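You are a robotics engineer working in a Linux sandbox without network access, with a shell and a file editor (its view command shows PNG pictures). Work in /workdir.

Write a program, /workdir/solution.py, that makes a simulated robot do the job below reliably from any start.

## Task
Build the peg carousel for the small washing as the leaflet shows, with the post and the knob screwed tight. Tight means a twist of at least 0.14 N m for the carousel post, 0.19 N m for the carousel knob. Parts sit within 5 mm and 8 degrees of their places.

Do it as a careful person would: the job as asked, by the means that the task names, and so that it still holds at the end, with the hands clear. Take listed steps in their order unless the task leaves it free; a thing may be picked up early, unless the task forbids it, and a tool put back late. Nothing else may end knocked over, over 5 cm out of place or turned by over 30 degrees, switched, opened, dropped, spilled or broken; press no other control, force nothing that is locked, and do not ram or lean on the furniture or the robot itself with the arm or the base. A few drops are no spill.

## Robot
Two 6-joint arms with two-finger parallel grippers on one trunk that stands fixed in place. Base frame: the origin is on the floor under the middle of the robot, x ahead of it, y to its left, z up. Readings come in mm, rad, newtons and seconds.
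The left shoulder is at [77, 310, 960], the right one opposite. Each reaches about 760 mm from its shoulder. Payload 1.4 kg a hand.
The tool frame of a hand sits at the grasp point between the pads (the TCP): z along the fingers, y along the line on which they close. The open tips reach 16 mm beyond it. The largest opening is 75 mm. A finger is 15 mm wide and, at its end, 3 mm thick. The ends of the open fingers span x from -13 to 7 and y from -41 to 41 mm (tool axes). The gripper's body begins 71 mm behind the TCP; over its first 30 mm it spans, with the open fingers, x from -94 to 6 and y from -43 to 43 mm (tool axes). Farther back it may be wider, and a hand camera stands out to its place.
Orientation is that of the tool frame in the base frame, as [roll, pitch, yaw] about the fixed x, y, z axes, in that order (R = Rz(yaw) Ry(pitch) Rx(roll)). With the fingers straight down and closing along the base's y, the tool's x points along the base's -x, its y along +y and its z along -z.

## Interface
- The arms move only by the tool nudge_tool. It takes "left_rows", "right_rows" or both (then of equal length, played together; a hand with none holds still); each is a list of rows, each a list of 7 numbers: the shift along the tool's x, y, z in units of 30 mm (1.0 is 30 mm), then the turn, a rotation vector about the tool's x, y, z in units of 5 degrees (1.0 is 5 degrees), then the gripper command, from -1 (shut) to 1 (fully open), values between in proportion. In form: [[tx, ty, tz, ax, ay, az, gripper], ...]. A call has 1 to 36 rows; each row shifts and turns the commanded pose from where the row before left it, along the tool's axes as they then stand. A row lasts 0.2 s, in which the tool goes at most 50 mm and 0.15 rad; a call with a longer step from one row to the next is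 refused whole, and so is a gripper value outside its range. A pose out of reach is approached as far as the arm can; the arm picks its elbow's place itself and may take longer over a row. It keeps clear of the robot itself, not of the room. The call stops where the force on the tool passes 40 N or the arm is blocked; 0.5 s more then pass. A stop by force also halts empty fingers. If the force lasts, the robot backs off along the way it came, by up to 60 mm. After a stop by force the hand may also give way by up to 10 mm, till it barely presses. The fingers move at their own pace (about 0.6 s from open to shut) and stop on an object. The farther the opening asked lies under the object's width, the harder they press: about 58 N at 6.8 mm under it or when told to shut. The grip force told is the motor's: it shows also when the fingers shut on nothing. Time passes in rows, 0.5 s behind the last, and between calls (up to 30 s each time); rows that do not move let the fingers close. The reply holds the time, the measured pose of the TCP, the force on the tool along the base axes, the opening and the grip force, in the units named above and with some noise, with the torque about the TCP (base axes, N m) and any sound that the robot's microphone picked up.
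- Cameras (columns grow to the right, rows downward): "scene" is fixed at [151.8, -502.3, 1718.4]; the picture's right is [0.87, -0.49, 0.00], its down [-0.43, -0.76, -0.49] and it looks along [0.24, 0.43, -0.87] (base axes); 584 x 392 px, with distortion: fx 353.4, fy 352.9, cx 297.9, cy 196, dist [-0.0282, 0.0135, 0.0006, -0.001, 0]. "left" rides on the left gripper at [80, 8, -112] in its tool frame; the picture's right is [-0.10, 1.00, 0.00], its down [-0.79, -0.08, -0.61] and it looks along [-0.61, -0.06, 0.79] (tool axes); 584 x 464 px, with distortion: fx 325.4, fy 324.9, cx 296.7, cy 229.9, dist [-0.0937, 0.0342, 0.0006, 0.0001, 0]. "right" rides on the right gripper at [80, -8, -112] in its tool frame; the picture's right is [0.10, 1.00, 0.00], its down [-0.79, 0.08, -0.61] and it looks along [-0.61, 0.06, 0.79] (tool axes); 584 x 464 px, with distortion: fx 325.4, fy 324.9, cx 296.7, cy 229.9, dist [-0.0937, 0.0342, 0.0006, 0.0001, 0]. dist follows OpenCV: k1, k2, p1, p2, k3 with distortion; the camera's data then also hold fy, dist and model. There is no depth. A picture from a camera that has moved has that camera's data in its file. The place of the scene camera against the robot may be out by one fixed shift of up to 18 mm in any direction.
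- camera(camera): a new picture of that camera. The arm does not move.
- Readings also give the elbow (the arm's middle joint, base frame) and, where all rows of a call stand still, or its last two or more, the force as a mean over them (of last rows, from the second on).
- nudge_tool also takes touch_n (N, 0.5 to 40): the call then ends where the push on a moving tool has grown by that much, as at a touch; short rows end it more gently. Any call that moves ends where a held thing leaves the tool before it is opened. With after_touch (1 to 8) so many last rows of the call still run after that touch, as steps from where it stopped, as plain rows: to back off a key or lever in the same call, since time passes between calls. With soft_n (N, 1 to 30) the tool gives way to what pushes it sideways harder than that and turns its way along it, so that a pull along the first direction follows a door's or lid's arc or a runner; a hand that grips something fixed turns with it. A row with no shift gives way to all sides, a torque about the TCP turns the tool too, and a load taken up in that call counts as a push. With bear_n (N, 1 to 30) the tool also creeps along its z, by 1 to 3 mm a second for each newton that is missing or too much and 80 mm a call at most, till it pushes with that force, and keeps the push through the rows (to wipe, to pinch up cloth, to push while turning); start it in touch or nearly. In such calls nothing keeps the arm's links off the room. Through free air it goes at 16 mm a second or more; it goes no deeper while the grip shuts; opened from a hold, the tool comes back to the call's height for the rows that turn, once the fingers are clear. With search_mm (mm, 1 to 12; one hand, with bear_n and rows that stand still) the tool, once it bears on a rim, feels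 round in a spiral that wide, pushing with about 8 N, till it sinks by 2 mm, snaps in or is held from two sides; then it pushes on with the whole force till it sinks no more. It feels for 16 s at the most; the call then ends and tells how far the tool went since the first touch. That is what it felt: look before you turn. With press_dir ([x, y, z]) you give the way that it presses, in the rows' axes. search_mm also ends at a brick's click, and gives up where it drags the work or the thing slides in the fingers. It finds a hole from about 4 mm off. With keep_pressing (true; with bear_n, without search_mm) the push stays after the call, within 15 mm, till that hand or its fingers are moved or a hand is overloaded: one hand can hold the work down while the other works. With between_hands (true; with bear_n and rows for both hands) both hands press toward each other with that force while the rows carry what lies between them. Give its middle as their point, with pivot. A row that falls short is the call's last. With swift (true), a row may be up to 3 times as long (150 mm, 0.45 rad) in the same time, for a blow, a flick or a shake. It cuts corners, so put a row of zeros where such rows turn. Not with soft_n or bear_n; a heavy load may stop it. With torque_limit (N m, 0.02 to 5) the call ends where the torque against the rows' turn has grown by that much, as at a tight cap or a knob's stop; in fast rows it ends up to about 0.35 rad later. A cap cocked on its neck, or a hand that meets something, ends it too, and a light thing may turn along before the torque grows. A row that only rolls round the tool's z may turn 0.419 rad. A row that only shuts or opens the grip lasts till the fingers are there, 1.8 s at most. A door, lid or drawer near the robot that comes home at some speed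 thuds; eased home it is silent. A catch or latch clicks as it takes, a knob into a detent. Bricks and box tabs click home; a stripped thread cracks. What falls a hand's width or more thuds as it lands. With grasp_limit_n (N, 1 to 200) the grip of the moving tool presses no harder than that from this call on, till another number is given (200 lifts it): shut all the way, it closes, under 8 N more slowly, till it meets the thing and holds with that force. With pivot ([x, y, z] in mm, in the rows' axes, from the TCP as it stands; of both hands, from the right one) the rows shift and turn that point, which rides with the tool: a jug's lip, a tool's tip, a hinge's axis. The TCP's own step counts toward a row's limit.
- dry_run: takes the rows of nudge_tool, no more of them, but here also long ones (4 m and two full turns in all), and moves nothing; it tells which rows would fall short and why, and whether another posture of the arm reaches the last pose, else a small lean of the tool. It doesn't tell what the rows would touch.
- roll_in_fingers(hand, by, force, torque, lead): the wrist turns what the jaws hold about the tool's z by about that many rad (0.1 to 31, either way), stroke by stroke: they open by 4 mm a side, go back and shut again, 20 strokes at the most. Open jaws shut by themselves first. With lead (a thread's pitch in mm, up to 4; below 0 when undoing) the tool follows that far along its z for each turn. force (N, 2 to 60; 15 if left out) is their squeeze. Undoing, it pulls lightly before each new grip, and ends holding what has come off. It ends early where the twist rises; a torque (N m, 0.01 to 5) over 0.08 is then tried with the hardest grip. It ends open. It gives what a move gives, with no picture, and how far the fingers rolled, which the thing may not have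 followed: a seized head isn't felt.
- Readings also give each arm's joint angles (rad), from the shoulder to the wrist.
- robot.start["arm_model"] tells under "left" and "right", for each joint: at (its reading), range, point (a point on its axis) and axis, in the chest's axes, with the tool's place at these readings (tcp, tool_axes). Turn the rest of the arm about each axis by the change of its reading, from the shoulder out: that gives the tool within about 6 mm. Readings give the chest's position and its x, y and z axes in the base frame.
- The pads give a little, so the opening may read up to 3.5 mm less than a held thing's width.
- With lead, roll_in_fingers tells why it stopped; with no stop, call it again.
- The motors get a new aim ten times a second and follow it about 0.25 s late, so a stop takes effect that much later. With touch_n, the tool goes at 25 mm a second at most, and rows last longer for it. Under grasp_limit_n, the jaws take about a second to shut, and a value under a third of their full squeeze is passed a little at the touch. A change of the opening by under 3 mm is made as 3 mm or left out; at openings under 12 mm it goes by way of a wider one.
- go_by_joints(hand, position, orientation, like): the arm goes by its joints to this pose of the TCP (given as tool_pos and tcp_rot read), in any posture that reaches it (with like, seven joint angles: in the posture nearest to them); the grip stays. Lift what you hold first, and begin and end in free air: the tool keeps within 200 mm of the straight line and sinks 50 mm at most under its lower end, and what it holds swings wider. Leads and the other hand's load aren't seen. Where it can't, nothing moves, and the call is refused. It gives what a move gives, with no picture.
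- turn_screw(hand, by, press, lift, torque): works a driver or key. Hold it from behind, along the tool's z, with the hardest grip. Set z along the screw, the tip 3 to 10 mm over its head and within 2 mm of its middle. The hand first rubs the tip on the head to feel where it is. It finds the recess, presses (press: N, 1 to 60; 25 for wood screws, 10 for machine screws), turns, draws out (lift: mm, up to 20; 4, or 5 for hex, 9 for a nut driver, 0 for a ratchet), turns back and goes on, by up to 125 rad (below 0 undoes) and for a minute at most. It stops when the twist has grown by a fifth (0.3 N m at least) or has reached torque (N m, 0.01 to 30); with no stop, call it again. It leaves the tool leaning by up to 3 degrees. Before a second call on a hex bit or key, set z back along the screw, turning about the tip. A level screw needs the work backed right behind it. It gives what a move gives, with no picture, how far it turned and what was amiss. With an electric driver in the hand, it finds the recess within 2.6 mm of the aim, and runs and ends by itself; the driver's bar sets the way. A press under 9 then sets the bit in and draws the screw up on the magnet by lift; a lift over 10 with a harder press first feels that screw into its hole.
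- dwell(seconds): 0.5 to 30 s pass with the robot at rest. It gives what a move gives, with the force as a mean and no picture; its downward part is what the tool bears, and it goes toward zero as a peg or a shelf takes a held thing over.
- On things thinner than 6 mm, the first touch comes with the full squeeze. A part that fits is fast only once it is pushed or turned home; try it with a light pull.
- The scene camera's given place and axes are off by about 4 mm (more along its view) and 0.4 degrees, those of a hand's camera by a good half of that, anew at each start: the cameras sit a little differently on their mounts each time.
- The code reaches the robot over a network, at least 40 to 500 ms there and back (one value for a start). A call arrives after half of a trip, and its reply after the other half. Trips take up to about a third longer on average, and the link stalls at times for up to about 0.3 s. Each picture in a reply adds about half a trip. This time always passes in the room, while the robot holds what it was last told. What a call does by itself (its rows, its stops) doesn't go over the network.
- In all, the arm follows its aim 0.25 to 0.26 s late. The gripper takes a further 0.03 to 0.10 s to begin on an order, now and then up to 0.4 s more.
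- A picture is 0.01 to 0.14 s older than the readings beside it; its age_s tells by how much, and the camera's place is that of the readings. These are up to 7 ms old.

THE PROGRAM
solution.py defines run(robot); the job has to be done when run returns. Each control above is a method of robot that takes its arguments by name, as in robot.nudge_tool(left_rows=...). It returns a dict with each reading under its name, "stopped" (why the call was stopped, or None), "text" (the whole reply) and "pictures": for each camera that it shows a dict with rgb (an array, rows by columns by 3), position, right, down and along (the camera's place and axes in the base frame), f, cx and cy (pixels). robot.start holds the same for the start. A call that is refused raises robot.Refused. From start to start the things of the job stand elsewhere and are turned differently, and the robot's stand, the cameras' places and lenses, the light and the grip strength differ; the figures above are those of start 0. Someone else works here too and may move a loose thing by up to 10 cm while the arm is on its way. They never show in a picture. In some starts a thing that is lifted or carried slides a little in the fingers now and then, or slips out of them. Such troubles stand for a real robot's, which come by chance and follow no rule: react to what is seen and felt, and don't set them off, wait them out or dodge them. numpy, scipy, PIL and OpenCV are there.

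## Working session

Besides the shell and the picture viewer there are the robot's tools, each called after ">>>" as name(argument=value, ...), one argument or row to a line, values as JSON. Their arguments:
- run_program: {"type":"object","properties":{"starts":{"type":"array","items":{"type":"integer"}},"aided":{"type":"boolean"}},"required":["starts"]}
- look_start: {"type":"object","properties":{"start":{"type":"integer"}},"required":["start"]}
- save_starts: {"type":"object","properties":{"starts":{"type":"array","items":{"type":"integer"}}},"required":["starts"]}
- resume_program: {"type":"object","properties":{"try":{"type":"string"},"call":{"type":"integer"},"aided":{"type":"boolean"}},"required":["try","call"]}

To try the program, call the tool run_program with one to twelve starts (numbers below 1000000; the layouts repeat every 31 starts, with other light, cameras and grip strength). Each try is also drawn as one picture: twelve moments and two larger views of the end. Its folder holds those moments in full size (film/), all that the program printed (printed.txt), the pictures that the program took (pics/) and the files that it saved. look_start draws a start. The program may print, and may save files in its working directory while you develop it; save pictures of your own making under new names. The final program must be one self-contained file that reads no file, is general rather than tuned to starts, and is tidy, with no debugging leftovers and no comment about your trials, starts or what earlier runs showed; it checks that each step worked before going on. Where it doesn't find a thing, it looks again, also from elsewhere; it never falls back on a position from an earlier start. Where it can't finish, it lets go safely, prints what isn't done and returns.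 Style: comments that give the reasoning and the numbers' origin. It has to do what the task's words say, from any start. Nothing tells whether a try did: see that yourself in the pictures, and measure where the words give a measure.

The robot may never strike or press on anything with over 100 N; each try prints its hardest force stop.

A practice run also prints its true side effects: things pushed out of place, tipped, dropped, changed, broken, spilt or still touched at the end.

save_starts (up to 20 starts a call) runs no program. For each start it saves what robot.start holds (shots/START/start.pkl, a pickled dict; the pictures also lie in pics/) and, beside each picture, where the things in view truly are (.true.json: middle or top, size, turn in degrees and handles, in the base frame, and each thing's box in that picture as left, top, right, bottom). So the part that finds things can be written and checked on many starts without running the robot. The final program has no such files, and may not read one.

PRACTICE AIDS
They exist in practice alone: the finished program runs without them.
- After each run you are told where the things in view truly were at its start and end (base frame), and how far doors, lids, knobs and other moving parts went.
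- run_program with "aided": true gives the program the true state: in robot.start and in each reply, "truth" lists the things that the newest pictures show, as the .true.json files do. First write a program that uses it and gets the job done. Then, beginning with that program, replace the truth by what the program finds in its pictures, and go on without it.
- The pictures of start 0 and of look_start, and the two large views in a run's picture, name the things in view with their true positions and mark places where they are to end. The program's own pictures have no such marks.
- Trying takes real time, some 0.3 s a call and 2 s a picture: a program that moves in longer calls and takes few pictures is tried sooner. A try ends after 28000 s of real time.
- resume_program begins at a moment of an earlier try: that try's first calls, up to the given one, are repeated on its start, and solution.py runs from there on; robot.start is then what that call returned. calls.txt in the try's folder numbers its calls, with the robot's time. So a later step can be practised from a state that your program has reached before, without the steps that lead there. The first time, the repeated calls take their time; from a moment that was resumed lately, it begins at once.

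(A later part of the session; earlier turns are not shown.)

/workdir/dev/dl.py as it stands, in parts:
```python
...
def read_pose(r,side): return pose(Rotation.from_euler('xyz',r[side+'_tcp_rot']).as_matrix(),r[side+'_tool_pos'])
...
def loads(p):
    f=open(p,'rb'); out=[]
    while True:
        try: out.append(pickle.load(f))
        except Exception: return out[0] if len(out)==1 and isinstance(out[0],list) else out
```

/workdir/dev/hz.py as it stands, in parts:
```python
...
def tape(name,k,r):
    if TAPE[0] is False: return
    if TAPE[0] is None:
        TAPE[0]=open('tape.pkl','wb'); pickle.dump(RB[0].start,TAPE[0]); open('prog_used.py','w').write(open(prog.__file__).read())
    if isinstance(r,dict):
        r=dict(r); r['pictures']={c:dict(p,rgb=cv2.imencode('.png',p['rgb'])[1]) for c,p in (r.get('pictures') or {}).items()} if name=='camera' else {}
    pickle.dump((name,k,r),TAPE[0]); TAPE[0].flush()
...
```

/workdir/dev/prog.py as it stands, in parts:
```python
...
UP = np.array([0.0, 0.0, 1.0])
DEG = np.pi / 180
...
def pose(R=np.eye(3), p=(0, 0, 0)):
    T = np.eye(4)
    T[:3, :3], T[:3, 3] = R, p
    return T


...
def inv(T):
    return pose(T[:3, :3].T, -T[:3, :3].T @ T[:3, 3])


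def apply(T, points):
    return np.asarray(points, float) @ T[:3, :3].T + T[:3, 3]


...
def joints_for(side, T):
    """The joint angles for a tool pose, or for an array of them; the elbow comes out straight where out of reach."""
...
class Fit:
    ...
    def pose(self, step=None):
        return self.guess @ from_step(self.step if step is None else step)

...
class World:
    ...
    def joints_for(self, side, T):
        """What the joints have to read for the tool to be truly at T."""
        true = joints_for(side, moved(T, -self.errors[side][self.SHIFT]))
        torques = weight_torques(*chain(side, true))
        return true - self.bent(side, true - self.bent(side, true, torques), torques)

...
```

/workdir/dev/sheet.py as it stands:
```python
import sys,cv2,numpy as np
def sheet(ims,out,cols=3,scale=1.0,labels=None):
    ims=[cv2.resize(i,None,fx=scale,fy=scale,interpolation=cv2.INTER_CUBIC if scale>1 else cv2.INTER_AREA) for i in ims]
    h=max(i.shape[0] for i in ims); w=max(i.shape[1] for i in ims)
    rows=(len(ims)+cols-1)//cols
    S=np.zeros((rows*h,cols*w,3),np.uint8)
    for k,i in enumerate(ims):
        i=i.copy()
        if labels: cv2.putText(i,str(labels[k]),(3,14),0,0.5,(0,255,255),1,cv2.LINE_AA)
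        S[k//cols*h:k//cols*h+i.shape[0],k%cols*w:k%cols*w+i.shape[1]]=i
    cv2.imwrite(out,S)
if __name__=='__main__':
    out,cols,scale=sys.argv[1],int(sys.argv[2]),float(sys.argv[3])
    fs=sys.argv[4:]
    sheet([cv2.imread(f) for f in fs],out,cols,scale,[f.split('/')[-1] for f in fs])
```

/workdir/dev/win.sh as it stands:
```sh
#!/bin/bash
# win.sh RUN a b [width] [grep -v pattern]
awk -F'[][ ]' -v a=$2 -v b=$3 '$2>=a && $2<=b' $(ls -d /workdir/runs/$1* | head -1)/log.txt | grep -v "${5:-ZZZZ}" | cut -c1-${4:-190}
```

```bash
cd /workdir/dev; sed -n 298,380p src/d_world.py; sed -n 1,40p src/f_hands.py; cat hz.py
```

```text
    def sweep(self, picture, side, openings, things, motions):
        """Of these motions (base frame), the one after which most of the things' cores show their colour."""
        frames = inv(self.tool(side) @ self.mount(side)) @ np.array(motions)
        hands, hits, shown = self.bodies(side, openings, self.things), 0, 0
        for thing in things:
            X = np.concatenate([apply(T @ thing.T, thing.shape.core) for T in frames])
            u, tint, seen = picture.pixels(X), np.zeros(len(X)), np.zeros(len(X))
            index = np.flatnonzero(picture.shows(u) & (X[:, 2] > 20))
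            index = index[unhidden(X[index], hands)]
            tint[index], seen[index] = picture.colour_map(thing.shape.colour)[tuple(u[index].round().astype(int).T[::-1])], 1
            hits, shown = hits + tint.reshape(len(frames), -1).sum(1), shown + seen.reshape(len(frames), -1).sum(1)
        lengths = np.array([np.linalg.norm(apply(T, things[0].T[:3, 3]) - things[0].T[:3, 3]) for T in motions])
        return motions[np.argmax(hits / (shown + 8) - lengths / 4000)]  # of equal matches, the nearest

    def relocate(self, picture, side, openings):
        """Searches a picture for a carousel that was pushed by up to 11 cm or spun; tells whether it showed."""
        dish, arms = self.one("dish"), self.all("arm", fitted=True)

        def arms_show():
            sights = [arm.sight for arm in arms]
            return not arms or sights.count(True) > sights.count(False)

        self.see(picture, side, openings, [dish], 20)
        if not dish.sight:
            shifts = [at(x, y) for x in range(-110, 111, 5) for y in range(-110, 111, 5)]
            self.loosen(self.carousel(), 0 * np.eye(6), np.eye(4), self.sweep(picture, side, openings, [dish], shifts))
            self.shaken(8)
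            self.see(picture, side, openings, [dish, *self.rotor()[:1]], 0)
        if dish.sight and not arms_show():
            hub = self.one("hub").T
            spins = [hub @ at(yaw=angle) @ inv(hub) for angle in range(-180, 180, 2)]
            coloured = [t for t in self.rotor() if t.kind != "hub"]
            self.loosen(self.rotor(), 0 * np.eye(6), np.eye(4), self.sweep(picture, side, openings, coloured, spins))
            self.shaken(0, 2)
            self.see(picture, side, openings, [dish, *self.rotor()], 0)
        return dish.sight and arms_show()

    def fasten(self, thing, parent, seat):
        """A thing that was held now sits on the carousel. An arm hangs down as far as its tenon's play allows."""
        thing.T = parent.T @ seat @ (TENON @ turn(y=3.5) @ inv(TENON) if thing.kind == "arm" else np.eye(4))
        thing.parent, thing.seat, thing.fitted, thing.holder = parent, seat, True, None
        self.things.append(self.things.pop(self.things.index(thing)))  # so each part comes after its parent
        self.shaken(0.3, 2)

    def shaken(self, mm, degrees=0):
        """The carousel was touched: it may have slid that far, and its hub may have turned that much.

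        Each part is seated anew, where it seemed to be within the play of its fit, so errors can't pile up.
        """
        self.loosen(self.carousel(), spread([mm, mm, 0], 0), self.one("foot").T)
        for thing, T in [(t, inv(t.parent.T) @ t.T) for t in self.carousel()[1:]]:
            pivot, (shift, tilt) = TENON if thing.kind == "arm" else np.eye(4), LOOSENESS[thing.kind]
            noise = spread(shift, [tilt, tilt, tilt if thing.kind in YAW_SIGMA else 0.01])
            if thing.kind == "hub":
                thing.seat = at(*thing.seat[:3, 3], yaw_of(T))
                noise[5, 5] = (degrees * DEG) ** 2 + min(self.cov[thing.index[5], thing.index[5]], (2 * DEG) ** 2)
            most = 4 * np.sqrt(noise.diagonal())
            T = thing.seat @ pivot @ from_step(np.clip(to_step(inv(thing.seat @ pivot) @ T @ pivot), -most, most)) @ inv(pivot)
            self.seat(thing, thing.parent, T, adjoint(pivot) @ noise @ adjoint(pivot).T)

    def accept(self, fit):
        """Takes in a fit, but with no more weight than the shapes' own accuracy of about 0.15 mm deserves."""
        centre = fit.points.mean(0)
        size = 2 * np.sqrt(((fit.points - centre) ** 2).sum(1).mean())
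        ray = centre - inv(fit.guess)[:3, 3]
        floor = spread(0.08, 0.15 / size / DEG)
        # The post's distance would rest on its width alone, which blur and shade change by some percent.
        floor[:3, :3] += np.outer(ray, ray) * (0.06 if fit.shape is SHAPES["post"] else 0.15 / size) ** 2
        A = adjoint(at(*centre))
        damping = np.linalg.inv(np.eye(6) + fit.info @ A @ floor @ A.T)
        self.update(fit.state_rates, damping @ fit.info, damping @ fit.pull)


CACHE = {}


def cached(function, *arguments):
    key = (function, arguments)
    if key not in CACHE:
        CACHE[key] = function(*arguments)
    return CACHE[key]


# ------------------------------------------------------------------------------------- hands

def read_pose(reply, side):
    return pose(Rotation.from_euler("xyz", reply[side + "_tcp_rot"]).as_matrix(), reply[side + "_tool_pos"])


def eased(n):
    """n fractions of a way that begins and ends slowly."""
    t = np.arange(1, n + 1) / n
    return t - 0.7 * np.sin(2 * np.pi * t) / (2 * np.pi)


class Room:
    """What one hand has to keep clear of: the table, the things, the trunk and the other arm."""
    # The trunk: a beam up to this x and z, and the shoulders and the scene camera's mast as balls on it.
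    BEAM = np.array([150, 895])
    TRUNK = np.array([(60, y, z, 45) for y in (-300, 300) for z in (920, 960, 1000)] + [(0, 0, z, 65) for z in range(930, 1600, 70)])

    def __init__(self, hand, ignore=(), others=None, spin=0):
        """others are the joint angles at which the other arm is to be reckoned with; its present ones by default."""
        self.world, self.side = hand.world, hand.side
        others = [self.world.joints[hand.other.side]] if others is None else others
        # The robot's own guard stops a hand some 40 mm short of the other one.
        self.other = np.concatenate([self.TRUNK + [0, 0, 0, 10]] + [hand.other.balls(q) + [0, 0, 0, 45] for q in others])
        things = [t for t in self.world.things if t not in ignore and t.holder != self.side]
        self.bodies = [(t.shape, inv(self.world.spun(t, spin))) for t in things]

    def clearance(self, q, local):
        """The least gap (mm, up to 40) of an arm whose joints read q and whose hand is these balls."""
        T, points, axes = self.world.true_chain(self.side, q)
        links = link_balls(points, axes)
        centres, radii = np.r_[apply(T, local[:, :3]), links[:, :3]], np.r_[local[:, 3], links[:, 3]]
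        gap = min(40.0, (centres[:, 2] - radii).min() - self.world.charted,
                  (np.linalg.norm(np.maximum(centres[:, ::2] - self.BEAM, 0), axis=1) - radii).min(),
                  (cdist(centres, self.other[:, :3]) - radii[:, None] - self.other[:, 3]).min())
        for shape, back in self.bodies:
            p = apply(back, centres)
            near = np.linalg.norm(np.maximum(np.maximum(shape.low - p, p - shape.high), 0), axis=1) - radii < gap
"""dev harness: call counting, checkpoints, logs"""
import os, traceback
from dl import *
class Counted:
    def __init__(s,robot,n=0): s.rb=robot; s.start=robot.start; s.Refused=robot.Refused; s.n=n; s.truth=robot.start.get('truth'); s.pics=0; s.t=robot.start.get('time_s',0)
    def __getattr__(s,name):
        f=getattr(s.rb,name)
        def g(**k):
            s.n+=1
            try: r=f(**k)
            except s.Refused as e: tape(name,k,str(e)); raise
            tape(name,k,r)
            if r.get('truth'): s.truth=r['truth']
            if name=='camera': s.pics+=1
            s.t=r.get('time_s',s.t)
            extra=[l for l in r.get('text','').split('\n') if l and not l.startswith(('left_','right_','time_s','chest','truth','left joints','right joints'))]
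            if name!='camera' and (extra or r.get('stopped')): log('TEXT',extra,'| stopped' if r.get('stopped') else '')
            return r
        return g
TAPE=[None]
def tape(name,k,r):
    if TAPE[0] is False: return
    if TAPE[0] is None:
        TAPE[0]=open('tape.pkl','wb'); pickle.dump(RB[0].start,TAPE[0]); open('prog_used.py','w').write(open(prog.__file__).read())
    if isinstance(r,dict):
        r=dict(r); r['pictures']={c:dict(p,rgb=cv2.imencode('.png',p['rgb'])[1]) for c,p in (r.get('pictures') or {}).items()} if name=='camera' else {}
    pickle.dump((name,k,r),TAPE[0]); TAPE[0].flush()
LOG=[None]; RB=[None]; LOOKS=[]
def log(*a):
    if LOG[0] is None: LOG[0]=open('log.txt','w')
    print('[%d %.0fs]'%(RB[0].n,RB[0].t) if RB[0] else '',*a,file=LOG[0],flush=True)
def say(*a): log(*a); print(*a)
_fit=World.fit; _see=World.see; FITS=[]
def fit(s,picture,side,thing,others,*a,**k):
    f=_fit(s,picture,side,thing,others,*a,**k)
    if f.count>=12: FITS.append('%s%s %.2f%s/%.1f'%((thing.kind[:5] if thing else 'fing'),'*' if thing and thing.holder else '',f.quality,'' if f.colour>.6 else '(c%.1f)'%f.colour,np.linalg.norm(f.step[:3])))
    return f
def see(s,picture,side,openings,*a,**k):
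    FITS.clear(); r=_see(s,picture,side,openings,*a,**k)
    if RB[0]:
        log('look',len(LOOKS),side,' '.join(FITS)); back=inv(s.tool(side)@s.mount(side))
        LOOKS.append(dict(pic=RB[0].pics,side=side,open=dict(openings),tools={h:back@s.tool(h) for h in BASES},things=[(t.kind,back@s.place(t)) for t in s.things],lens=(picture.focal,picture.centre,picture.dist)))
        TAPE[0] is False or (cv2.imwrite('look%03d.png'%(len(LOOKS)-1),picture.rgb[...,::-1]),pickle.dump(LOOKS[-1],open('looks.pkl','ab')))
    return r
World.fit=fit; World.see=see
def checkpoint(obj,name):
    rig=getattr(obj,'rig',obj); rb=rig.robot; rig.robot=None
    pickle.dump((obj,rb.n),open('ck_%s.pkl'%name,'wb')); rig.robot=rb; log('CHECKPOINT',name,rb.n)
def begin(robot,ck=None):
    if ck:
        obj,n=pickle.load(open(ck,'rb')); RB[0]=Counted(robot,n); rig=getattr(obj,'rig',obj); rig.robot=RB[0]
        for t in rig.world.things: t.shape=SHAPES[t.kind]
        for h in rig.hands.values(): h.__dict__.setdefault('sure',False)
        return obj
    RB[0]=Counted(robot); return RB[0]
def compare(world,kinds=None):
    out=[]
    for k,T,t in truth_poses(RB[0].truth or []):
        if kinds and k not in kinds or not world.all(k): continue
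        c=lambda th:apply(world.place(th),(th.shape.low+th.shape.high)/2)
        th=min(world.all(k),key=lambda th:np.linalg.norm(c(th)-t['centre']))
        out.append('%s %s tilt %s yaw %s d%s'%(k,np.array(t['centre']),t['tilt'],t['yaw'],(c(th)-t['centre']).round(1)))
    return '; '.join(out)
_arr=Hand.arrive
def arrive(s,T,*a,**k):
    q=s.joints(T); r=_arr(s,T,*a,**k)
    log('arrive',s.side,(q/DEG).round(0),s.way,((q-s.world.joints[s.side])/DEG).round(2),'miss',(s.tool()[:3,3]-T[:3,3]).round(1)); return r
Hand.arrive=arrive
def st(h): return '%s p%s op %.1f F%s M%s'%(h.side,h.tool()[:3,3].round(1),h.reading('opening'),h.reading('contact_force'),h.reading('ft_torque'))
def deg(s): return (s*[1,1,1,1/DEG,1/DEG,1/DEG]).round(2)

TROUBLES=[]
def _note(*a):
    if a[0]=='TROUBLE': TROUBLES.append(a)
    log(*[np.round(x,2) if isinstance(x,(np.ndarray,float)) else x for x in a])
prog.note=_note
def listing(W):
    TP=truth_poses(RB[0].truth or []); out=[]
    for th in W.things:
        c=apply(W.place(th),(th.shape.low+th.shape.high)/2); m=[(np.linalg.norm(c-t['centre']),t) for k,T,t in TP if k==th.kind]
        n=th.kind+('?' if th.doubted else '')+('' if tilt_of(th.T)<3 else '(%.0f)'%tilt_of(th.T))
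        if m: d,tt=min(m,key=lambda x:x[0]); out.append('%s:%.0f%s'%(n,d,'' if abs(tt['tilt']-tilt_of(th.T))<5 else '!T'))
        else: out.append(n)
    return ' '.join(out)
def full(robot,stop=None,ck=None,most=5,tmax=2300):
    M=begin(robot,ck) if ck else Builder(begin(robot)); W=M.world; t0=time.time()
    sv=Builder.survey; ns=Builder.next_step
    def survey(s):
        if ck: return
        sv(s); log('SURVEY',listing(W))
        if stop=='survey': raise Trouble('stop')
    last=[None]
    def next_step(s):
        if len(TROUBLES)>most or RB[0].t>tmax: raise Trouble('cap')
        r=ns(s); key=(r and r[0],sum(t.fitted for t in W.things))
        if key!=last[0] and not any(h.held for h in s.hands.values()):
            last[0]=key; checkpoint(s,'%02d%s'%(key[1],'t' if r and 'tight' in r[0] else '' if 'foot' in s.done else 'f'))
            if stop and r and stop in r[0]: raise Trouble('stop')
        return r
    Builder.survey=survey; Builder.next_step=next_step
    try: M.build()
    except Exception:
        log(traceback.format_exc()); say('EXC',traceback.format_exc().split('\n')[-2][-150:])
    Builder.next_step=ns
    log(listing(W)); checkpoint(M,'end')
    try: M.finish()
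    except Exception: log(traceback.format_exc()); say('EXC finish')
    say('%.0fs real, %.0fs robot, fitted %d'%(time.time()-t0,RB[0].t,sum(t.fitted for t in W.things)))
```

```bash
cd /workdir/dev; ./win.sh 035_start7 60 200 200 | head -90
```

```text
[62 152s] arrive left [ 10.  28. 114.  38. -23.   6.] [ 1.  1.  1. -1. -1. -1.] [ 0.   -0.01 -0.22  0.57 -0.48  0.2 ] miss [ 0.6  1.5 -1.6]
[64 152s] look 24 right fing 0.74/0.0 dish* 0.82/0.8 foot 0.89/0.2
[64 152s] look 25 left dish* 0.91/0.0 foot 0.88(c0.2)/0.1 arm 0.88/0.3 arm 0.73/0.1 arm 0.93/0.0 arm t 0.26/0.1 arm 0.63/0.0 peg 0.95(c0.6)/0.2
[64 152s] hover [-0.16  1.67 12.48] aside [0. 0.]
[67 157s] arrive left [ 10.  29. 114.  36. -23.   6.] [ 1.  1.  1. -1. -1. -1.] [ 0.02  0.15 -0.07 -0.06 -0.18 -0.15] miss [-0.3  0.2  0.5]
[69 157s] look 26 right fing 0.72/0.0 dish* 0.81/0.3 foot 0.89/0.2
[69 157s] look 27 left dish* 0.92/0.0 foot 0.87(c0.0)/0.1 arm 0.87/0.2 arm 0.91/0.0 arm t 0.24/0.0 arm 0.72/0.0 peg 0.76(c0.5)/0.0
[69 157s] hover [-0.21 -0.14  7.18] aside [0. 0.]
[78 168s] look 28 right fing 0.72/0.0 dish* 0.82/1.3 foot 0.87/0.2
[78 168s] pushed [ 1.06 -1.07  1.37] [-2.5, 0.5, 1.5]
[82 171s] look 29 right fing 0.73/0.0 dish 0.81/0.9 foot 0.89/0.2
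[82 171s] look 30 left dish 0.89/1.0 foot 0.79(c0.0)/0.4 arm 0.91/0.6 arm 0.91/0.0 arm t 0.42/0.4 arm 0.92/0.2 arm 0.97/0.1 peg 0.77/0.3
[82 171s] after True [ 0.66 -0.27  0.05  0.01 -0.01 -0.  ]
[82 171s] CHECKPOINT 01 82
[82 171s] ===== fitting the post
[82 171s] plan 57.52 right post grasp 50 spin 0 2
[85 179s] look 31 right post 0.57/4.7 post 0.74/18.0 post 0.74/18.0
[88 183s] arrive right [11. 26. 90. 13. -3. -6.] [-1.  1. -1.  1.  1.  1.] [ 0.03  0.05  0.11 -0.23 -0.07 -0.01] miss [-0.2 -0.1  0.6]
[89 183s] look 32 right post 0.84/2.4
[93 189s] look 33 right post* 0.90/1.5
[93 189s] in hand [ 1.7   0.41  1.11  0.3  -1.5  -2.91]
[97 206s] view [ 0.49 -0.74 -0.47]
[99 206s] look 34 left fing 0.92/0.0 dish 0.83/2.3 foot 0.82(c0.2)/0.1 post* 0.80/3.0
[99 206s] look 35 right post* 0.85/1.8
[99 206s] carried [-4.57 -2.66 23.77]
[100 211s] view [ 0.66 -0.58 -0.47]
[103 215s] arrive right [53. 46. 51. 33. 22. 16.] [-1. -1.  1. -1.  1. -1.] [-0.04  0.07 -0.83  0.02  0.33  0.01] miss [-0.9 -2.1 -5.1]
[105 215s] look 36 left fing 0.92/0.0 dish 0.85/1.0 foot 0.82(c0.3)/0.1 post* 0.69/4.6
[105 215s] look 37 right post* 0.89/0.3 arm 0.63/4.2
[105 215s] hover [-6.23  2.72 10.15] aside [0. 0.]
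[108 220s] arrive right [53. 47. 52. 32. 23. 17.] [-1. -1.  1. -1.  1. -1.] [ 0.04 -0.37  0.88 -0.7  -0.15  0.05] miss [0.2 0.3 0.6]
[110 220s] look 38 left fing 0.92/0.0 dish 0.81/0.1 foot 0.82(c0.3)/0.0 post* 0.68/0.5
[110 220s] look 39 right post* 0.87/0.4 arm 0.59/0.3 arm 0.47/0.1
[110 220s] hover [0.1  0.98 8.26] aside [0. 0.]
[113 226s] arrive right [53. 47. 52. 32. 23. 17.] [-1. -1.  1. -1.  1. -1.] [ 0.1  -0.21  0.38 -0.29 -0.34 -0.22] miss [ 0.3  0.  -0.1]
[115 226s] look 40 left fing 0.92/0.0 dish 0.81/0.1 foot 0.84(c0.3)/0.1 post* 0.67/0.2
[115 226s] look 41 right post* 0.89/0.3 arm 0.63/0.1 arm 0.38/0.1
[115 226s] hover [-0.08  0.28  8.02] aside [0. 0.]
[128 240s] look 42 left fing 0.92/0.0 dish 0.78/0.3 foot 0.85(c0.3)/0.0 post* 0.75/1.4
[128 240s] pushed [2.11 3.91 1.14] [-4.3, -5.9, -3.1]
[132 246s] arrive right [53. 47. 51. 33. 23. 17.] [-1. -1.  1. -1.  1. -1.] [-0.04 -0.18  0.42 -0.45  0.13 -0.09] miss [-0.  -0.1 -0.1]
[134 246s] look 43 left fing 0.92/0.0 dish 0.81/0.8 foot 0.82(c0.3)/0.4 post* 0.70/4.9
[134 246s] look 44 right post* 0.88/1.0 arm 0.64/2.7 arm 0.61/0.1
[134 246s] hover [ 2.08 -0.48  4.86] aside [-0.6 -0.6]
[137 251s] arrive right [53. 49. 47. 37. 22. 17.] [-1. -1.  1. -1.  1. -1.] [ 0.12 -0.26  0.49 -0.38 -0.31 -0.09] miss [ 0.5 -0.1 -0.1]
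[139 251s] look 45 left fing 0.92/0.0 dish 0.82/0.2 foot 0.86(c0.3)/0.1 post* 0.76/0.8
[139 251s] look 46 right post* 0.86/0.9 arm 0.74/1.6 arm 0.66/0.1
[139 251s] hover [-1.69 -0.8   6.82] aside [-0.6 -0.6]
[142 256s] arrive right [53. 49. 47. 37. 22. 17.] [-1. -1.  1. -1.  1. -1.] [-0.03  0.21 -0.39  0.22  0.11  0.1 ] miss [-0.3 -0.2  0.1]
[144 256s] look 47 left fing 0.92/0.0 dish 0.81/0.1 foot 0.85(c0.3)/0.1 post* 0.75/0.7
[144 256s] look 48 right post* 0.86/1.0 arm 0.81/0.8
[144 256s] hover [-0.97  0.11  7.52] aside [-0.6 -0.6]
[147 261s] arrive right [53. 49. 47. 37. 22. 17.] [-1. -1.  1. -1.  1. -1.] [ 0.05 -0.08  0.35 -0.37  0.02  0.02] miss [ 0.4 -0.5  0.7]
[149 261s] look 49 left fing 0.92/0.0 dish 0.81/0.1 foot 0.86(c0.4)/0.1 post* 0.76/0.3
[149 261s] look 50 right post* 0.86/1.0 arm 0.85/1.1
[149 261s] hover [-1.34 -1.47  8.42] aside [-0.6 -0.6]
[152 266s] arrive right [53. 49. 47. 37. 22. 17.] [-1. -1.  1. -1.  1. -1.] [-0.03  0.11 -0.22  0.04  0.04 -0.03] miss [-0.4 -0.2 -0.2]
[154 266s] look 51 left fing 0.92/0.0 dish 0.81/0.0 foot 0.86(c0.4)/0.1 post* 0.76/0.3
[154 266s] look 52 right post* 0.86/0.9 arm 0.81/0.6
[154 266s] hover [-1.12 -0.18  7.71] aside [-0.6 -0.6]
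[167 281s] look 53 left fing 0.93/0.0 dish 0.82/0.6 foot 0.81(c0.3)/0.2 post* 0.75/1.9
[167 281s] pushed [ 3.18 -1.19  2.59] [-2.3, -3.1, -1.4]
[169 287s] view [ 0.29 -0.88 -0.37]
[172 291s] arrive right [53. 49. 47. 36. 22. 17.] [-1. -1.  1. -1.  1. -1.] [ 0.01  0.2  -0.5   0.48 -0.    0.17] miss [ 0.   0.1 -0.2]
[174 291s] look 54 left fing 0.87/0.0 dish 0.77/2.5 foot 0.86(c0.2)/0.7 post* 0.69(c0.5)/4.0
[174 291s] look 55 right post* 0.88/1.4 arm 0.78/2.2 arm 0.69/0.3
[174 291s] hover [-1.19 -0.23  6.76] aside [-0.26 -0.13]
[177 296s] arrive right [53. 49. 48. 36. 22. 17.] [-1. -1.  1. -1.  1. -1.] [ 0.05 -0.1   0.1   0.05 -0.22 -0.15] miss [ 0.3  0.4 -0.1]
[179 296s] look 56 left fing 0.88/0.0 dish 0.77/0.2 foot 0.84(c0.3)/0.1 post* 0.68(c0.5)/2.0
[179 296s] look 57 right post* 0.87/0.9 arm 0.79/0.9 arm 0.81/0.2
[179 296s] hover [ 0.22 -0.59  7.9 ] aside [-0.26 -0.13]
[182 301s] arrive right [53. 48. 48. 36. 23. 17.] [-1. -1.  1. -1.  1. -1.] [ 0.06 -0.19  0.5  -0.51 -0.29 -0.12] miss [-0.3 -0.2  0.3]
[184 301s] look 58 left fing 0.87/0.0 dish 0.77/0.2 foot 0.84(c0.2)/0.1 post* 0.60(c0.5)/1.7
[184 301s] look 59 right post* 0.88/0.7 arm 0.81/0.6 arm 0.84/0.1
[184 301s] hover [-1.66  0.04  8.13] aside [-0.26 -0.13]
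[187 306s] arrive right [53. 48. 48. 36. 23. 17.] [-1. -1.  1. -1.  1. -1.] [-0.06  0.2  -0.41  0.18  0.33  0.06] miss [-0.  -0.5 -0.4]
[189 306s] look 60 left fing 0.87/0.0 dish 0.76/0.1 foot 0.85(c0.2)/0.1 post* 0.65(c0.5)/1.8
[189 306s] look 61 right post* 0.87/0.7 arm 0.83/0.6 arm 0.82/0.1
[189 306s] hover [-1.43 -0.76  7.59] aside [-0.26 -0.13]
[192 312s] arrive right [53. 48. 48. 35. 23. 17.] [-1. -1.  1. -1.  1. -1.] [-0.01 -0.12  0.11  0.02 -0.02 -0.17] miss [ 0.2  0.4 -0.4]
[194 312s] look 62 left fing 0.88/0.0 dish 0.77/0.1 foot 0.86(c0.2)/0.1 post* 0.58(c0.5)/1.5
[194 312s] look 63 right post* 0.87/0.6 arm 0.82/0.6 arm 0.82/0.1
[194 312s] hover [-0.24 -0.76  7.59] aside [-0.26 -0.13]
```

```bash
cd /workdir/dev; python3 ov.py 035_start7 3 0.9 34 35 36 42 53 54; grep -n "pushed\|TROUB\|view\|after" /workdir/runs/035_start7/log.txt | head -40 | cut -c1-120; cat ov.py | head -30
```

```text
116:[57 147s] view [ 0.22  0.82 -0.53]
129:[78 168s] pushed [ 1.06 -1.07  1.37] [-2.5, 0.5, 1.5]
132:[82 171s] after True [ 0.66 -0.27  0.05  0.01 -0.01 -0.  ]
141:[97 206s] view [ 0.49 -0.74 -0.47]
145:[100 211s] view [ 0.66 -0.58 -0.47]
159:[128 240s] pushed [2.11 3.91 1.14] [-4.3, -5.9, -3.1]
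181:[167 281s] pushed [ 3.18 -1.19  2.59] [-2.3, -3.1, -1.4]
182:[169 287s] view [ 0.29 -0.88 -0.37]
204:[207 326s] pushed [ 4.06 -1.98  4.11] [-3.3, -4.5, -2.3]
218:[236 357s] pushed [ 1.61 -0.86  3.88] [-4.4, -4.5, -1.7]
219:[238 364s] view [ 0.66 -0.59 -0.47]
233:[266 392s] pushed [2.66 1.71 3.39] [-3.9, -4.1, -2.3]
255:[305 433s] pushed [ 3.14 -1.06  4.19] [-3.3, -3.5, -2.1]
256:[307 440s] view [ 0.29 -0.88 -0.37]
274:[340 474s] pushed [1.41 0.13 3.21] [-3.7, -4.3, -2.8]
275:[341 476s] TROUBLE the post doesn't go in
279:[346 494s] view [ 0.49 -0.74 -0.47]
283:[349 499s] view [ 0.66 -0.59 -0.47]
301:[382 533s] pushed [ 4.35 -0.49  3.82] [-3.7, -4.2, -2.1]
312:[406 559s] pushed [-0.87 -0.19 -0.91] [2.6, 2.8, 4.3]
315:[411 572s] after False [0. 0. 0. 0. 0. 0.]
349:[432 631s] TROUBLE the post has come off
352:[434 637s] TROUBLE no post is to be found where a hand can take it
355:[436 641s] TROUBLE no post is to be found where a hand can take it
478:[464 738s] TROUBLE no post is to be found where a hand can take it
481:[466 747s] TROUBLE no post is to be found where a hand can take it
491:    if len(TROUBLES)>most or RB[0].t>tmax: raise Trouble('cap')
"""python ov.py RUN out cols scale ids... ; id may be N or N:x,y,w (crop in upright picture); prefix r for raw"""
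from dl import *
import glob
run=glob.glob('/workdir/runs/%s*'%sys.argv[1])[0]; L=loads(run+'/looks.pkl'); ims=[]; sc=float(sys.argv[3])
for a in sys.argv[4:]:
    raw=a[0]=='r'; a=a.lstrip('r'); i=int(a.split(':')[0]); i%=len(L); l=L[i]; f,c,d=l['lens']
    P=Picture(dict(rgb=cv2.imread(run+'/look%03d.png'%i)[...,::-1].copy(),f=f[0],fy=f[1],cx=c[0],cy=c[1],dist=d,right=[1,0,0],down=[0,1,0],along=[0,0,1],position=[0,0,0]))
    B=[] if raw else [(hand_outline(l['open'][h]),l['tools'][h]) for h in BASES]+[(SHAPES[k],T) for k,T in l['things']]
    if B: B.append((finger_edges(l['open'][l['side']]),l['tools'][l['side']]))
    if ':' in a:
        x,y,w=map(int,a.split(':')[1].split(',')); k=max(1,round(584*sc/w)); im=overlay(P,B,k); h=w*464//584
        x=min(max(x-w//2,0),584-w); y=min(max(y-h//2,0),464-h); im=im[k*y:k*(y+h),k*x:k*(x+w)]
    else: im=overlay(P,B,2)
    ims.append(cv2.resize(im,(int(584*sc),int(464*sc)),interpolation=cv2.INTER_AREA))
sheet(ims,'/workdir/v/a.png',int(sys.argv[2]),1,sys.argv[4:])
```

View /workdir/v/a.png

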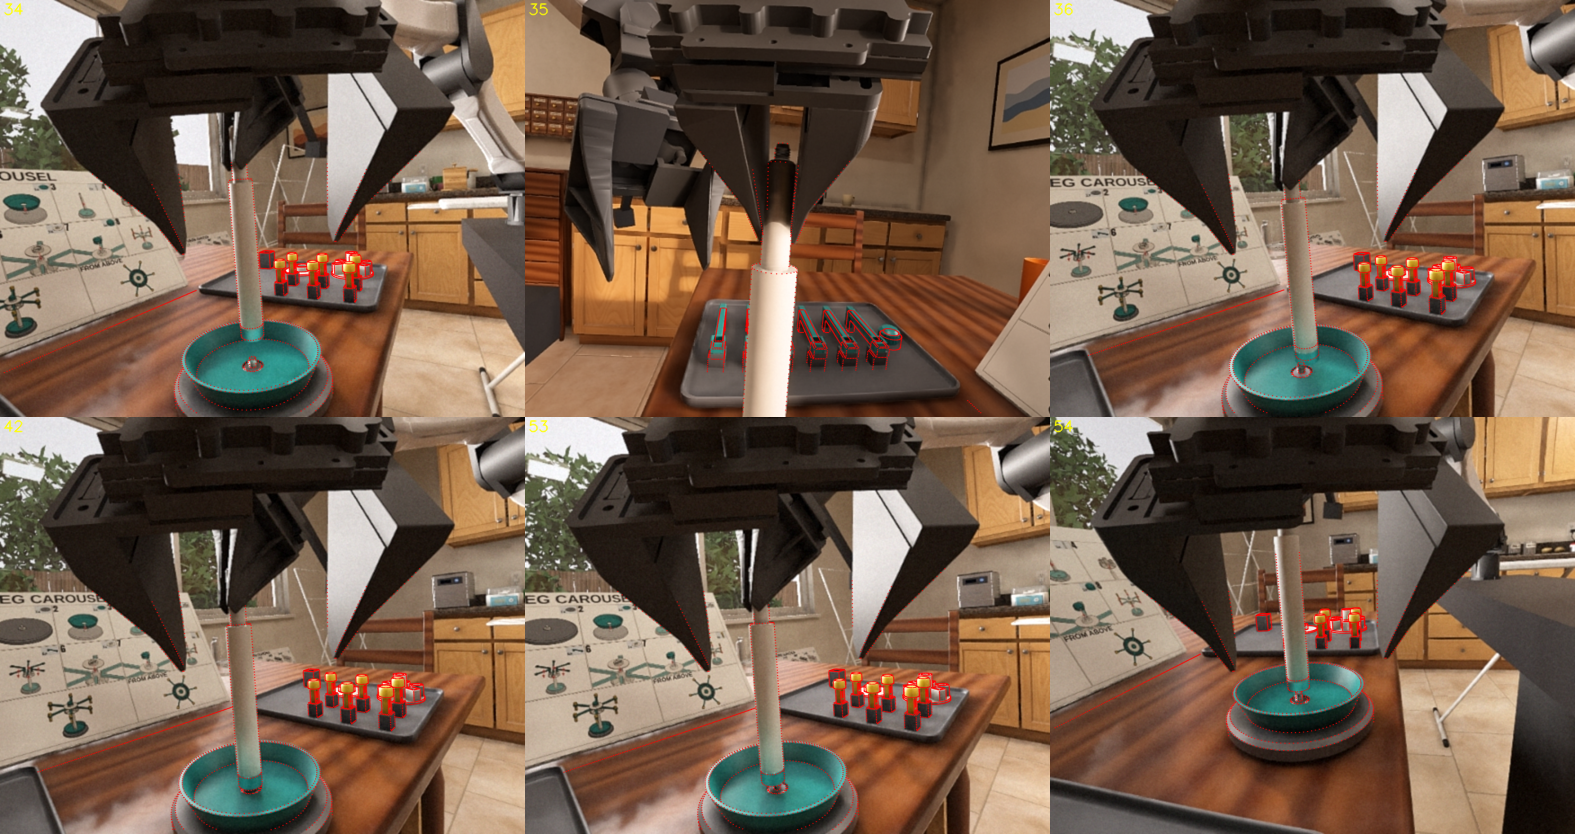

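```bash
cd /workdir/dev; python3 ov.py 035_start7 4 0.66 r36:280,400,110 36:280,400,110 r42:280,400,110 42:280,400,110 r53:280,400,110 53:280,400,110 r54:275,300,110 54:275,300,110; ./win.sh 035_start7 382 440 170 | grep -v arrive | head -50; grep -n '"post"' src/b_shapes.py; sed -n '/^def make_shapes/,/^$/p' src/b_shapes.py | head -5
```

```text
[382 533s] look 111 left fing 0.94/0.0 dish 0.82/0.4 foot 0.84(c0.3)/0.1 post* 0.72/2.4
[382 533s] pushed [ 4.35 -0.49  3.82] [-3.7, -4.2, -2.1]
[388 539s] look 112 left fing 0.93/0.0 dish 0.80/0.3 foot 0.82(c0.3)/0.2 post* 0.74/2.0
[388 539s] look 113 right post* 0.85/1.8 arm 0.86/1.4
[388 539s] hover [-0.08  0.53  5.33] aside [-0.6  0.2]
[393 544s] look 114 left fing 0.93/0.0 dish 0.81/0.1 foot 0.85(c0.3)/0.0 post* 0.73/0.8
[393 544s] look 115 right post* 0.87/1.4 arm 0.85/0.6
[393 544s] hover [-1.19  0.28  7.67] aside [-0.6  0.2]
[405 559s] TEXT ["stopped in row 2 (right hand): the force on the tool changed by as much as was asked; the commanded pose now lies on the row's line, as far along as the
[406 559s] look 116 left fing 0.93/0.0 dish 0.80/0.8 foot 0.81(c0.3)/0.1 post* 0.68/2.9
[406 559s] pushed [-0.87 -0.19 -0.91] [2.6, 2.8, 4.3]
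[407 566s] start thread 60
[411 572s] look 117 right post 0.18(c0.5)/3.2 arm 0.88/3.7 arm 0.93/0.3
[411 572s] after False [0. 0. 0. 0. 0. 0.]
[415 582s] look 118 right fing 0.90/0.0 dish 0.68/3.0 post 0.16(c0.2)/0.5
[417 587s] look 119 left fing 0.88/0.0 dish 0.74/1.7 post 0.15(c0.2)/0.1
[419 592s] look 120 right fing 0.89/0.0 dish 0.70/3.8 foot 0.68/0.1 post 0.16(c0.2)/0.1
[421 596s] look 121 left fing 0.82/0.0 dish 0.70/2.2 post 0.18(c0.5)/0.1
[423 603s] look 122 right fing 0.90/0.0 dish 0.80/4.4 foot 0.91/0.2 post 0.17(c0.1)/0.3
[425 608s] look 123 left fing 0.92/0.0 dish 0.97/1.4 post 0.16(c0.2)/0.1 peg 0.83/0.7
[428 618s] look 124 left fing 0.91/0.0 dish 0.86/1.1 hub 0.71/1.0 foot 0.77/0.2 disc 0.67/0.3 post 0.18(c0.0)/0.2 arm 0.90/0.1 arm 0.94/0.2 peg 0.74/0.1 arm 0.96/0.2 peg 
[428 618s] find post [209  79] 0.41/1.0/90 0.35/1.0/90
[428 618s] find post [197  73] 0.62/1.0/90 0.45/1.0/90
[428 618s] find post [65 72] 0.29/1.0/90 0.31/0.9/90
[428 618s] find post [ 32 124] 0.60/0.9/90 0.62/0.9/90
[428 618s] find post [232  64] 0.23/1.0/90 0.35/1.0/90
[428 618s] find post [233  54] 0.40/0.9/90 0.34/1.0/90
[428 618s] find post [192  70] 0.58/1.0/90 0.49/1.0/90
[428 618s] missing ['post'] [[ 487.  309.  766.]
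[430 625s] look 125 left fing 0.81/0.0 dish 0.84/1.5 arm 0.88/2.6 arm 0.91/0.2 arm 0.94/0.1 arm t 0.64/0.5 post 0.13(c0.0)/0.0 knob 0.84/0.2
[430 625s] find post [153  34] 0.61/0.7/90 0.38/0.8/90
[430 625s] find post [160  38] 0.61/0.7/90 0.41/0.8/90
[430 625s] find post [ 19 100] 0.44/0.8/90 0.45/0.7/90
[430 625s] find post [150 107] 0.61/0.8/90 0.56/0.8/90
[430 625s] find post [160 105] 0.00/0.8/90 0.57/0.8/90
[430 625s] find post [145  26] 0.59/0.7/90 0.41/0.8/90
[430 625s] find post [115 127] 0.33/0.7/90 0.26/0.9/90
[430 625s] missing ['post'] [[487. 307. 766.]
[432 631s] look 126 left fing 0.83/0.0 dish 0.78/1.6 foot 0.68/0.1 arm t 0.69/0.8 arm 0.89/0.3 arm 0.88/0.3 arm 0.88/0.1 knob 0.84/0.1
[432 631s] find post [160  80] 0.67/0.8/90 0.49/0.7/90
[432 631s] missing [] []
[432 631s] TROUBLE the post has come off
[434 637s] look 127 left fing 0.92/0.0 dish 0.83/0.8 hub 0.73/1.1 foot 0.83(c0.0)/0.0 arm 0.91/0.1 arm 0.95/0.1 post 0.40/0.5
[434 637s] ===== fitting the post
[434 637s] TROUBLE no post is to be found where a hand can take it
[436 641s] look 128 left fing 0.74/0.0 dish 0.81/0.8 foot 0.85/0.1 post 0.50/0.0 peg 0.87/0.7
[436 641s] ===== fitting the post
[436 641s] TROUBLE no post is to be found where a hand can take it
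[438 644s] look 129 left fing 0.94/0.0 dish 0.81/0.7 hub 0.73/1.0 foot 0.86/0.0 post 0.30/1.5
[438 644s] ===== fitting the post
204:    kit = {"foot": foot.cored((30, 18), (60, 18)), "dish": dish.cored((30, 2), (48, 2)), "post": post.cored([(0, 0, 10), (0, 0, 195)]),
def make_shapes():
    foot = Shape("pale", 3.5).turned(
        [(0, 0), (75, 0), (75, 16), (71, 20), (8.5, 20), (8.5, 23.7), (3.1, 23.7), (3.1, 32), (0, 32)], faint=(1,))
    dish = Shape("teal", 3.5).turned([(10, 0), (56, 0), (66, 22), (62.9, 22), (53.9, 3.9), (10, 3.9), (10, 0)], (6,))
    post = Shape("pale").turned([(0, 0), (11, 0), (11, 11.5), (11, 150), (7, 150), (7, 200.6), (5.5, 202), (3.8, 202),
```

View /workdir/v/a.png

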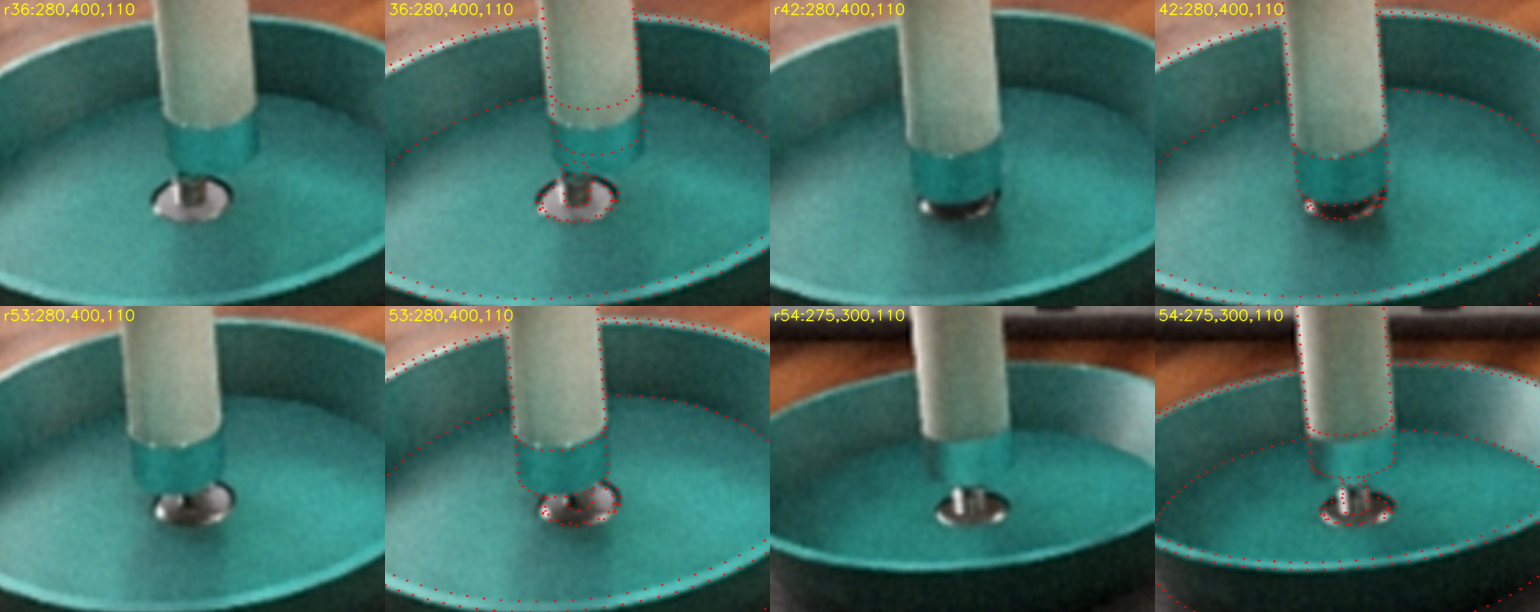

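```bash
cd /workdir/dev; cat > t23.py <<'EOF'
from dl import *
import glob
run=glob.glob('/workdir/runs/%s*'%sys.argv[1])[0]; T=loads(run+'/tape.pkl'); side=sys.argv[2]; a,b=int(sys.argv[3]),int(sys.argv[4]); L=float(sys.argv[5]) if len(sys.argv)>5 else 0
P0=None
for i in range(a,b+1):
    n,k,r=T[i]
    if not isinstance(r,dict) or side+'_tool_pos' not in r or n=='camera': print(i,n); continue
    P=read_pose(r,side); q=joints_for(side,P)
    if P0 is None: P0=P; q0=q; loc=apply(inv(P0),P0[:3,3]-L*UP)
    s=''
    if n=='go_by_joints':
        C=pose(Rotation.from_euler('xyz',k['orientation']).as_matrix(),k['position']); s='cmd %s %s'%((apply(C,loc)-apply(P0,loc)).round(1),((joints_for(side,C)-q0)/DEG).round(1))
    print(i,n[:5],(apply(P,loc)-apply(P0,loc)).round(1),((q-q0)/DEG).round(1),r[side+'_contact_force'],s,'STOP' if r['stopped'] else '')
EOF
python3 t23.py 035_start7 right 152 168 170; python3 t23.py 035_start7 right 113 128 170
```

```text
152 dwell [0. 0. 0.] [0. 0. 0. 0. 0. 0.] [1.4, 3.2, -1.4]  
153 camera
154 camera
155 go_by [1.1 0.5 1. ] [-0.1  0.2 -0.6  0.3  0.1  0.1] [-1.4, -0.4, -2.4] cmd [1.9 9.1 7.6] [-0.2 -0.5  0.5 -1.8  0.7 -0.8] 
156 go_by [0.7 1.1 0.4] [-0.1  0.1 -0.2 -0.1  0.3 -0.1] [3.3, 3.8, 0.2] cmd [1.9 9.1 6.9] [-0.2 -0.7  1.  -2.2  0.8 -1. ] 
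157 go_by [-1.1 -0.1 -2.4] [-0.2 -0.3  1.1 -0.9  0.3 -0.5] [4.5, 5.1, 0.3] cmd [1.9 9.  6.2] [-0.3 -0.9  1.5 -2.6  0.9 -1.1] 
158 go_by [-0.   0.5 -2. ] [-0.2 -0.2  1.  -1.   0.2 -0.5] [1.9, 3.7, -0.2] cmd [1.9 8.9 5.4] [-0.4 -1.   1.9 -3.   0.9 -1.2] 
159 go_by [-1.1  0.2 -4.5] [-0.4 -0.5  2.2 -1.9  0.6 -0.8] [3.8, 5.4, 0.5] cmd [1.9 8.8 4.7] [-0.4 -1.2  2.4 -3.4  1.  -1.4] 
160 go_by [-0.6  0.4 -4.7] [-0.4 -0.8  2.8 -2.5  0.7 -0.8] [3.7, 4.6, 1.0] cmd [1.9 8.7 4. ] [-0.5 -1.3  2.9 -3.8  1.1 -1.5] 
161 go_by [-0.5 -0.  -5. ] [-0.5 -1.   3.2 -2.7  0.6 -0.9] [3.6, 4.7, 0.0] cmd [1.9 8.6 3.2] [-0.6 -1.5  3.4 -4.2  1.2 -1.6] 
162 go_by [-0.5  0.5 -4.8] [-0.5 -0.9  3.2 -2.8  0.8 -0.9] [0.0, 0.4, -1.9] cmd [1.8 8.5 2.5] [-0.7 -1.6  3.9 -4.7  1.2 -1.8] 
163 go_by [-0.4  0.2 -5.7] [-0.7 -0.9  3.4 -3.1  0.8 -1.4] [3.6, 5.1, -0.7] cmd [1.8 8.4 1.8] [-0.7 -1.8  4.4 -5.1  1.3 -1.9] 
164 go_by [-0.3  0.1 -6.7] [-0.7 -1.4  4.6 -3.9  0.8 -1.3] [4.5, 5.1, 0.0] cmd [1.7 8.2 1. ] [-0.8 -1.9  4.9 -5.5  1.4 -2. ] 
165 go_by [ 0.2 -0.  -6.6] [-0.8 -1.5  4.8 -4.2  0.9 -1.5] [1.5, 3.2, 1.1] cmd [1.7 8.1 0.3] [-0.9 -2.1  5.4 -5.9  1.5 -2.2] 
166 nudge [ 1.4  3.7 -6.8] [-0.1 -0.3  2.4 -2.8  0.3 -0.1] [-2.3, -3.1, -1.4]  
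167 camera
168 nudge [0.9 2.1 4.9] [ 0.1  0.3 -1.6  0.9 -0.2 -0. ] [-2.5, -3.7, -2.1]  
113 dwell [0. 0. 0.] [0. 0. 0. 0. 0. 0.] [3.9, 3.7, -0.2]  
114 camera
115 camera
116 go_by [-1.8 -0.2 -1.3] [ 0.1 -0.2  0.5 -0.3 -0.2 -0.5] [3.4, 5.5, 0.3] cmd [1.1 7.3 7.2] [-0.1 -0.7  0.7 -1.7  0.3 -0.9] 
117 go_by [-2.1 -1.3 -2. ] [-0.  -0.5  1.2 -0.7 -0.1 -0.5] [3.9, 3.8, 0.4] cmd [1.  7.2 6.5] [-0.1 -0.9  1.2 -2.1  0.4 -1.1] 
118 go_by [-1.4 -1.1 -1.7] [-0.1 -0.5  1.4 -0.9 -0.1 -0.5] [3.8, 4.1, -0.1] cmd [1.  7.  5.7] [-0.2 -1.1  1.7 -2.5  0.5 -1.2] 
119 go_by [-0.4 -1.7 -2.5] [-0.2 -0.5  1.4 -1.  -0.  -0.6] [0.6, 1.1, -1.2] cmd [0.9 6.9 5. ] [-0.3 -1.2  2.2 -2.9  0.6 -1.3] 
120 go_by [-0.5 -1.7 -2.4] [-0.2 -0.5  1.4 -0.9  0.  -0.6] [1.5, 3.2, 0.8] cmd [0.8 6.7 4.2] [-0.3 -1.4  2.7 -3.3  0.6 -1.5] 
121 go_by [-0.7 -1.5 -4.5] [-0.3 -1.   3.1 -2.4  0.1 -0.7] [2.3, 6.0, 0.6] cmd [0.7 6.5 3.5] [-0.4 -1.5  3.2 -3.7  0.7 -1.6] 
122 go_by [-0.8 -1.1 -4.5] [-0.3 -1.4  3.8 -3.   0.2 -0.8] [3.4, 5.6, 1.0] cmd [0.6 6.3 2.7] [-0.5 -1.7  3.7 -4.1  0.8 -1.7] 
123 go_by [-0.6 -1.2 -4.8] [-0.3 -1.4  3.9 -3.1  0.2 -0.8] [2.2, 4.3, -1.1] cmd [0.6 6.1 2. ] [-0.5 -1.8  4.2 -4.5  0.9 -1.9] 
124 go_by [-0.4 -0.7 -4.9] [-0.4 -1.5  4.2 -3.4  0.4 -0.8] [1.8, 5.3, 1.6] cmd [0.5 5.9 1.2] [-0.6 -2.   4.7 -4.9  0.9 -2. ] 
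125 go_by [-0.6 -0.4 -4.8] [-0.4 -1.6  4.4 -3.6  0.5 -0.9] [2.7, 5.5, 1.5] cmd [0.3 5.7 0.4] [-0.7 -2.1  5.2 -5.3  1.  -2.1] 
126 go_by [-0.5 -0.  -5.1] [-0.5 -1.6  4.6 -3.8  0.7 -0.9] [-0.8, 3.0, -1.4] cmd [ 0.2  5.5 -0.3] [-0.8 -2.3  5.7 -5.8  1.1 -2.3] 
127 nudge [-3.1  2.3 -6.1] [ 0.3 -0.6  2.7 -2.5 -0.1 -0.6] [-4.3, -5.9, -3.1]  
128 camera
```

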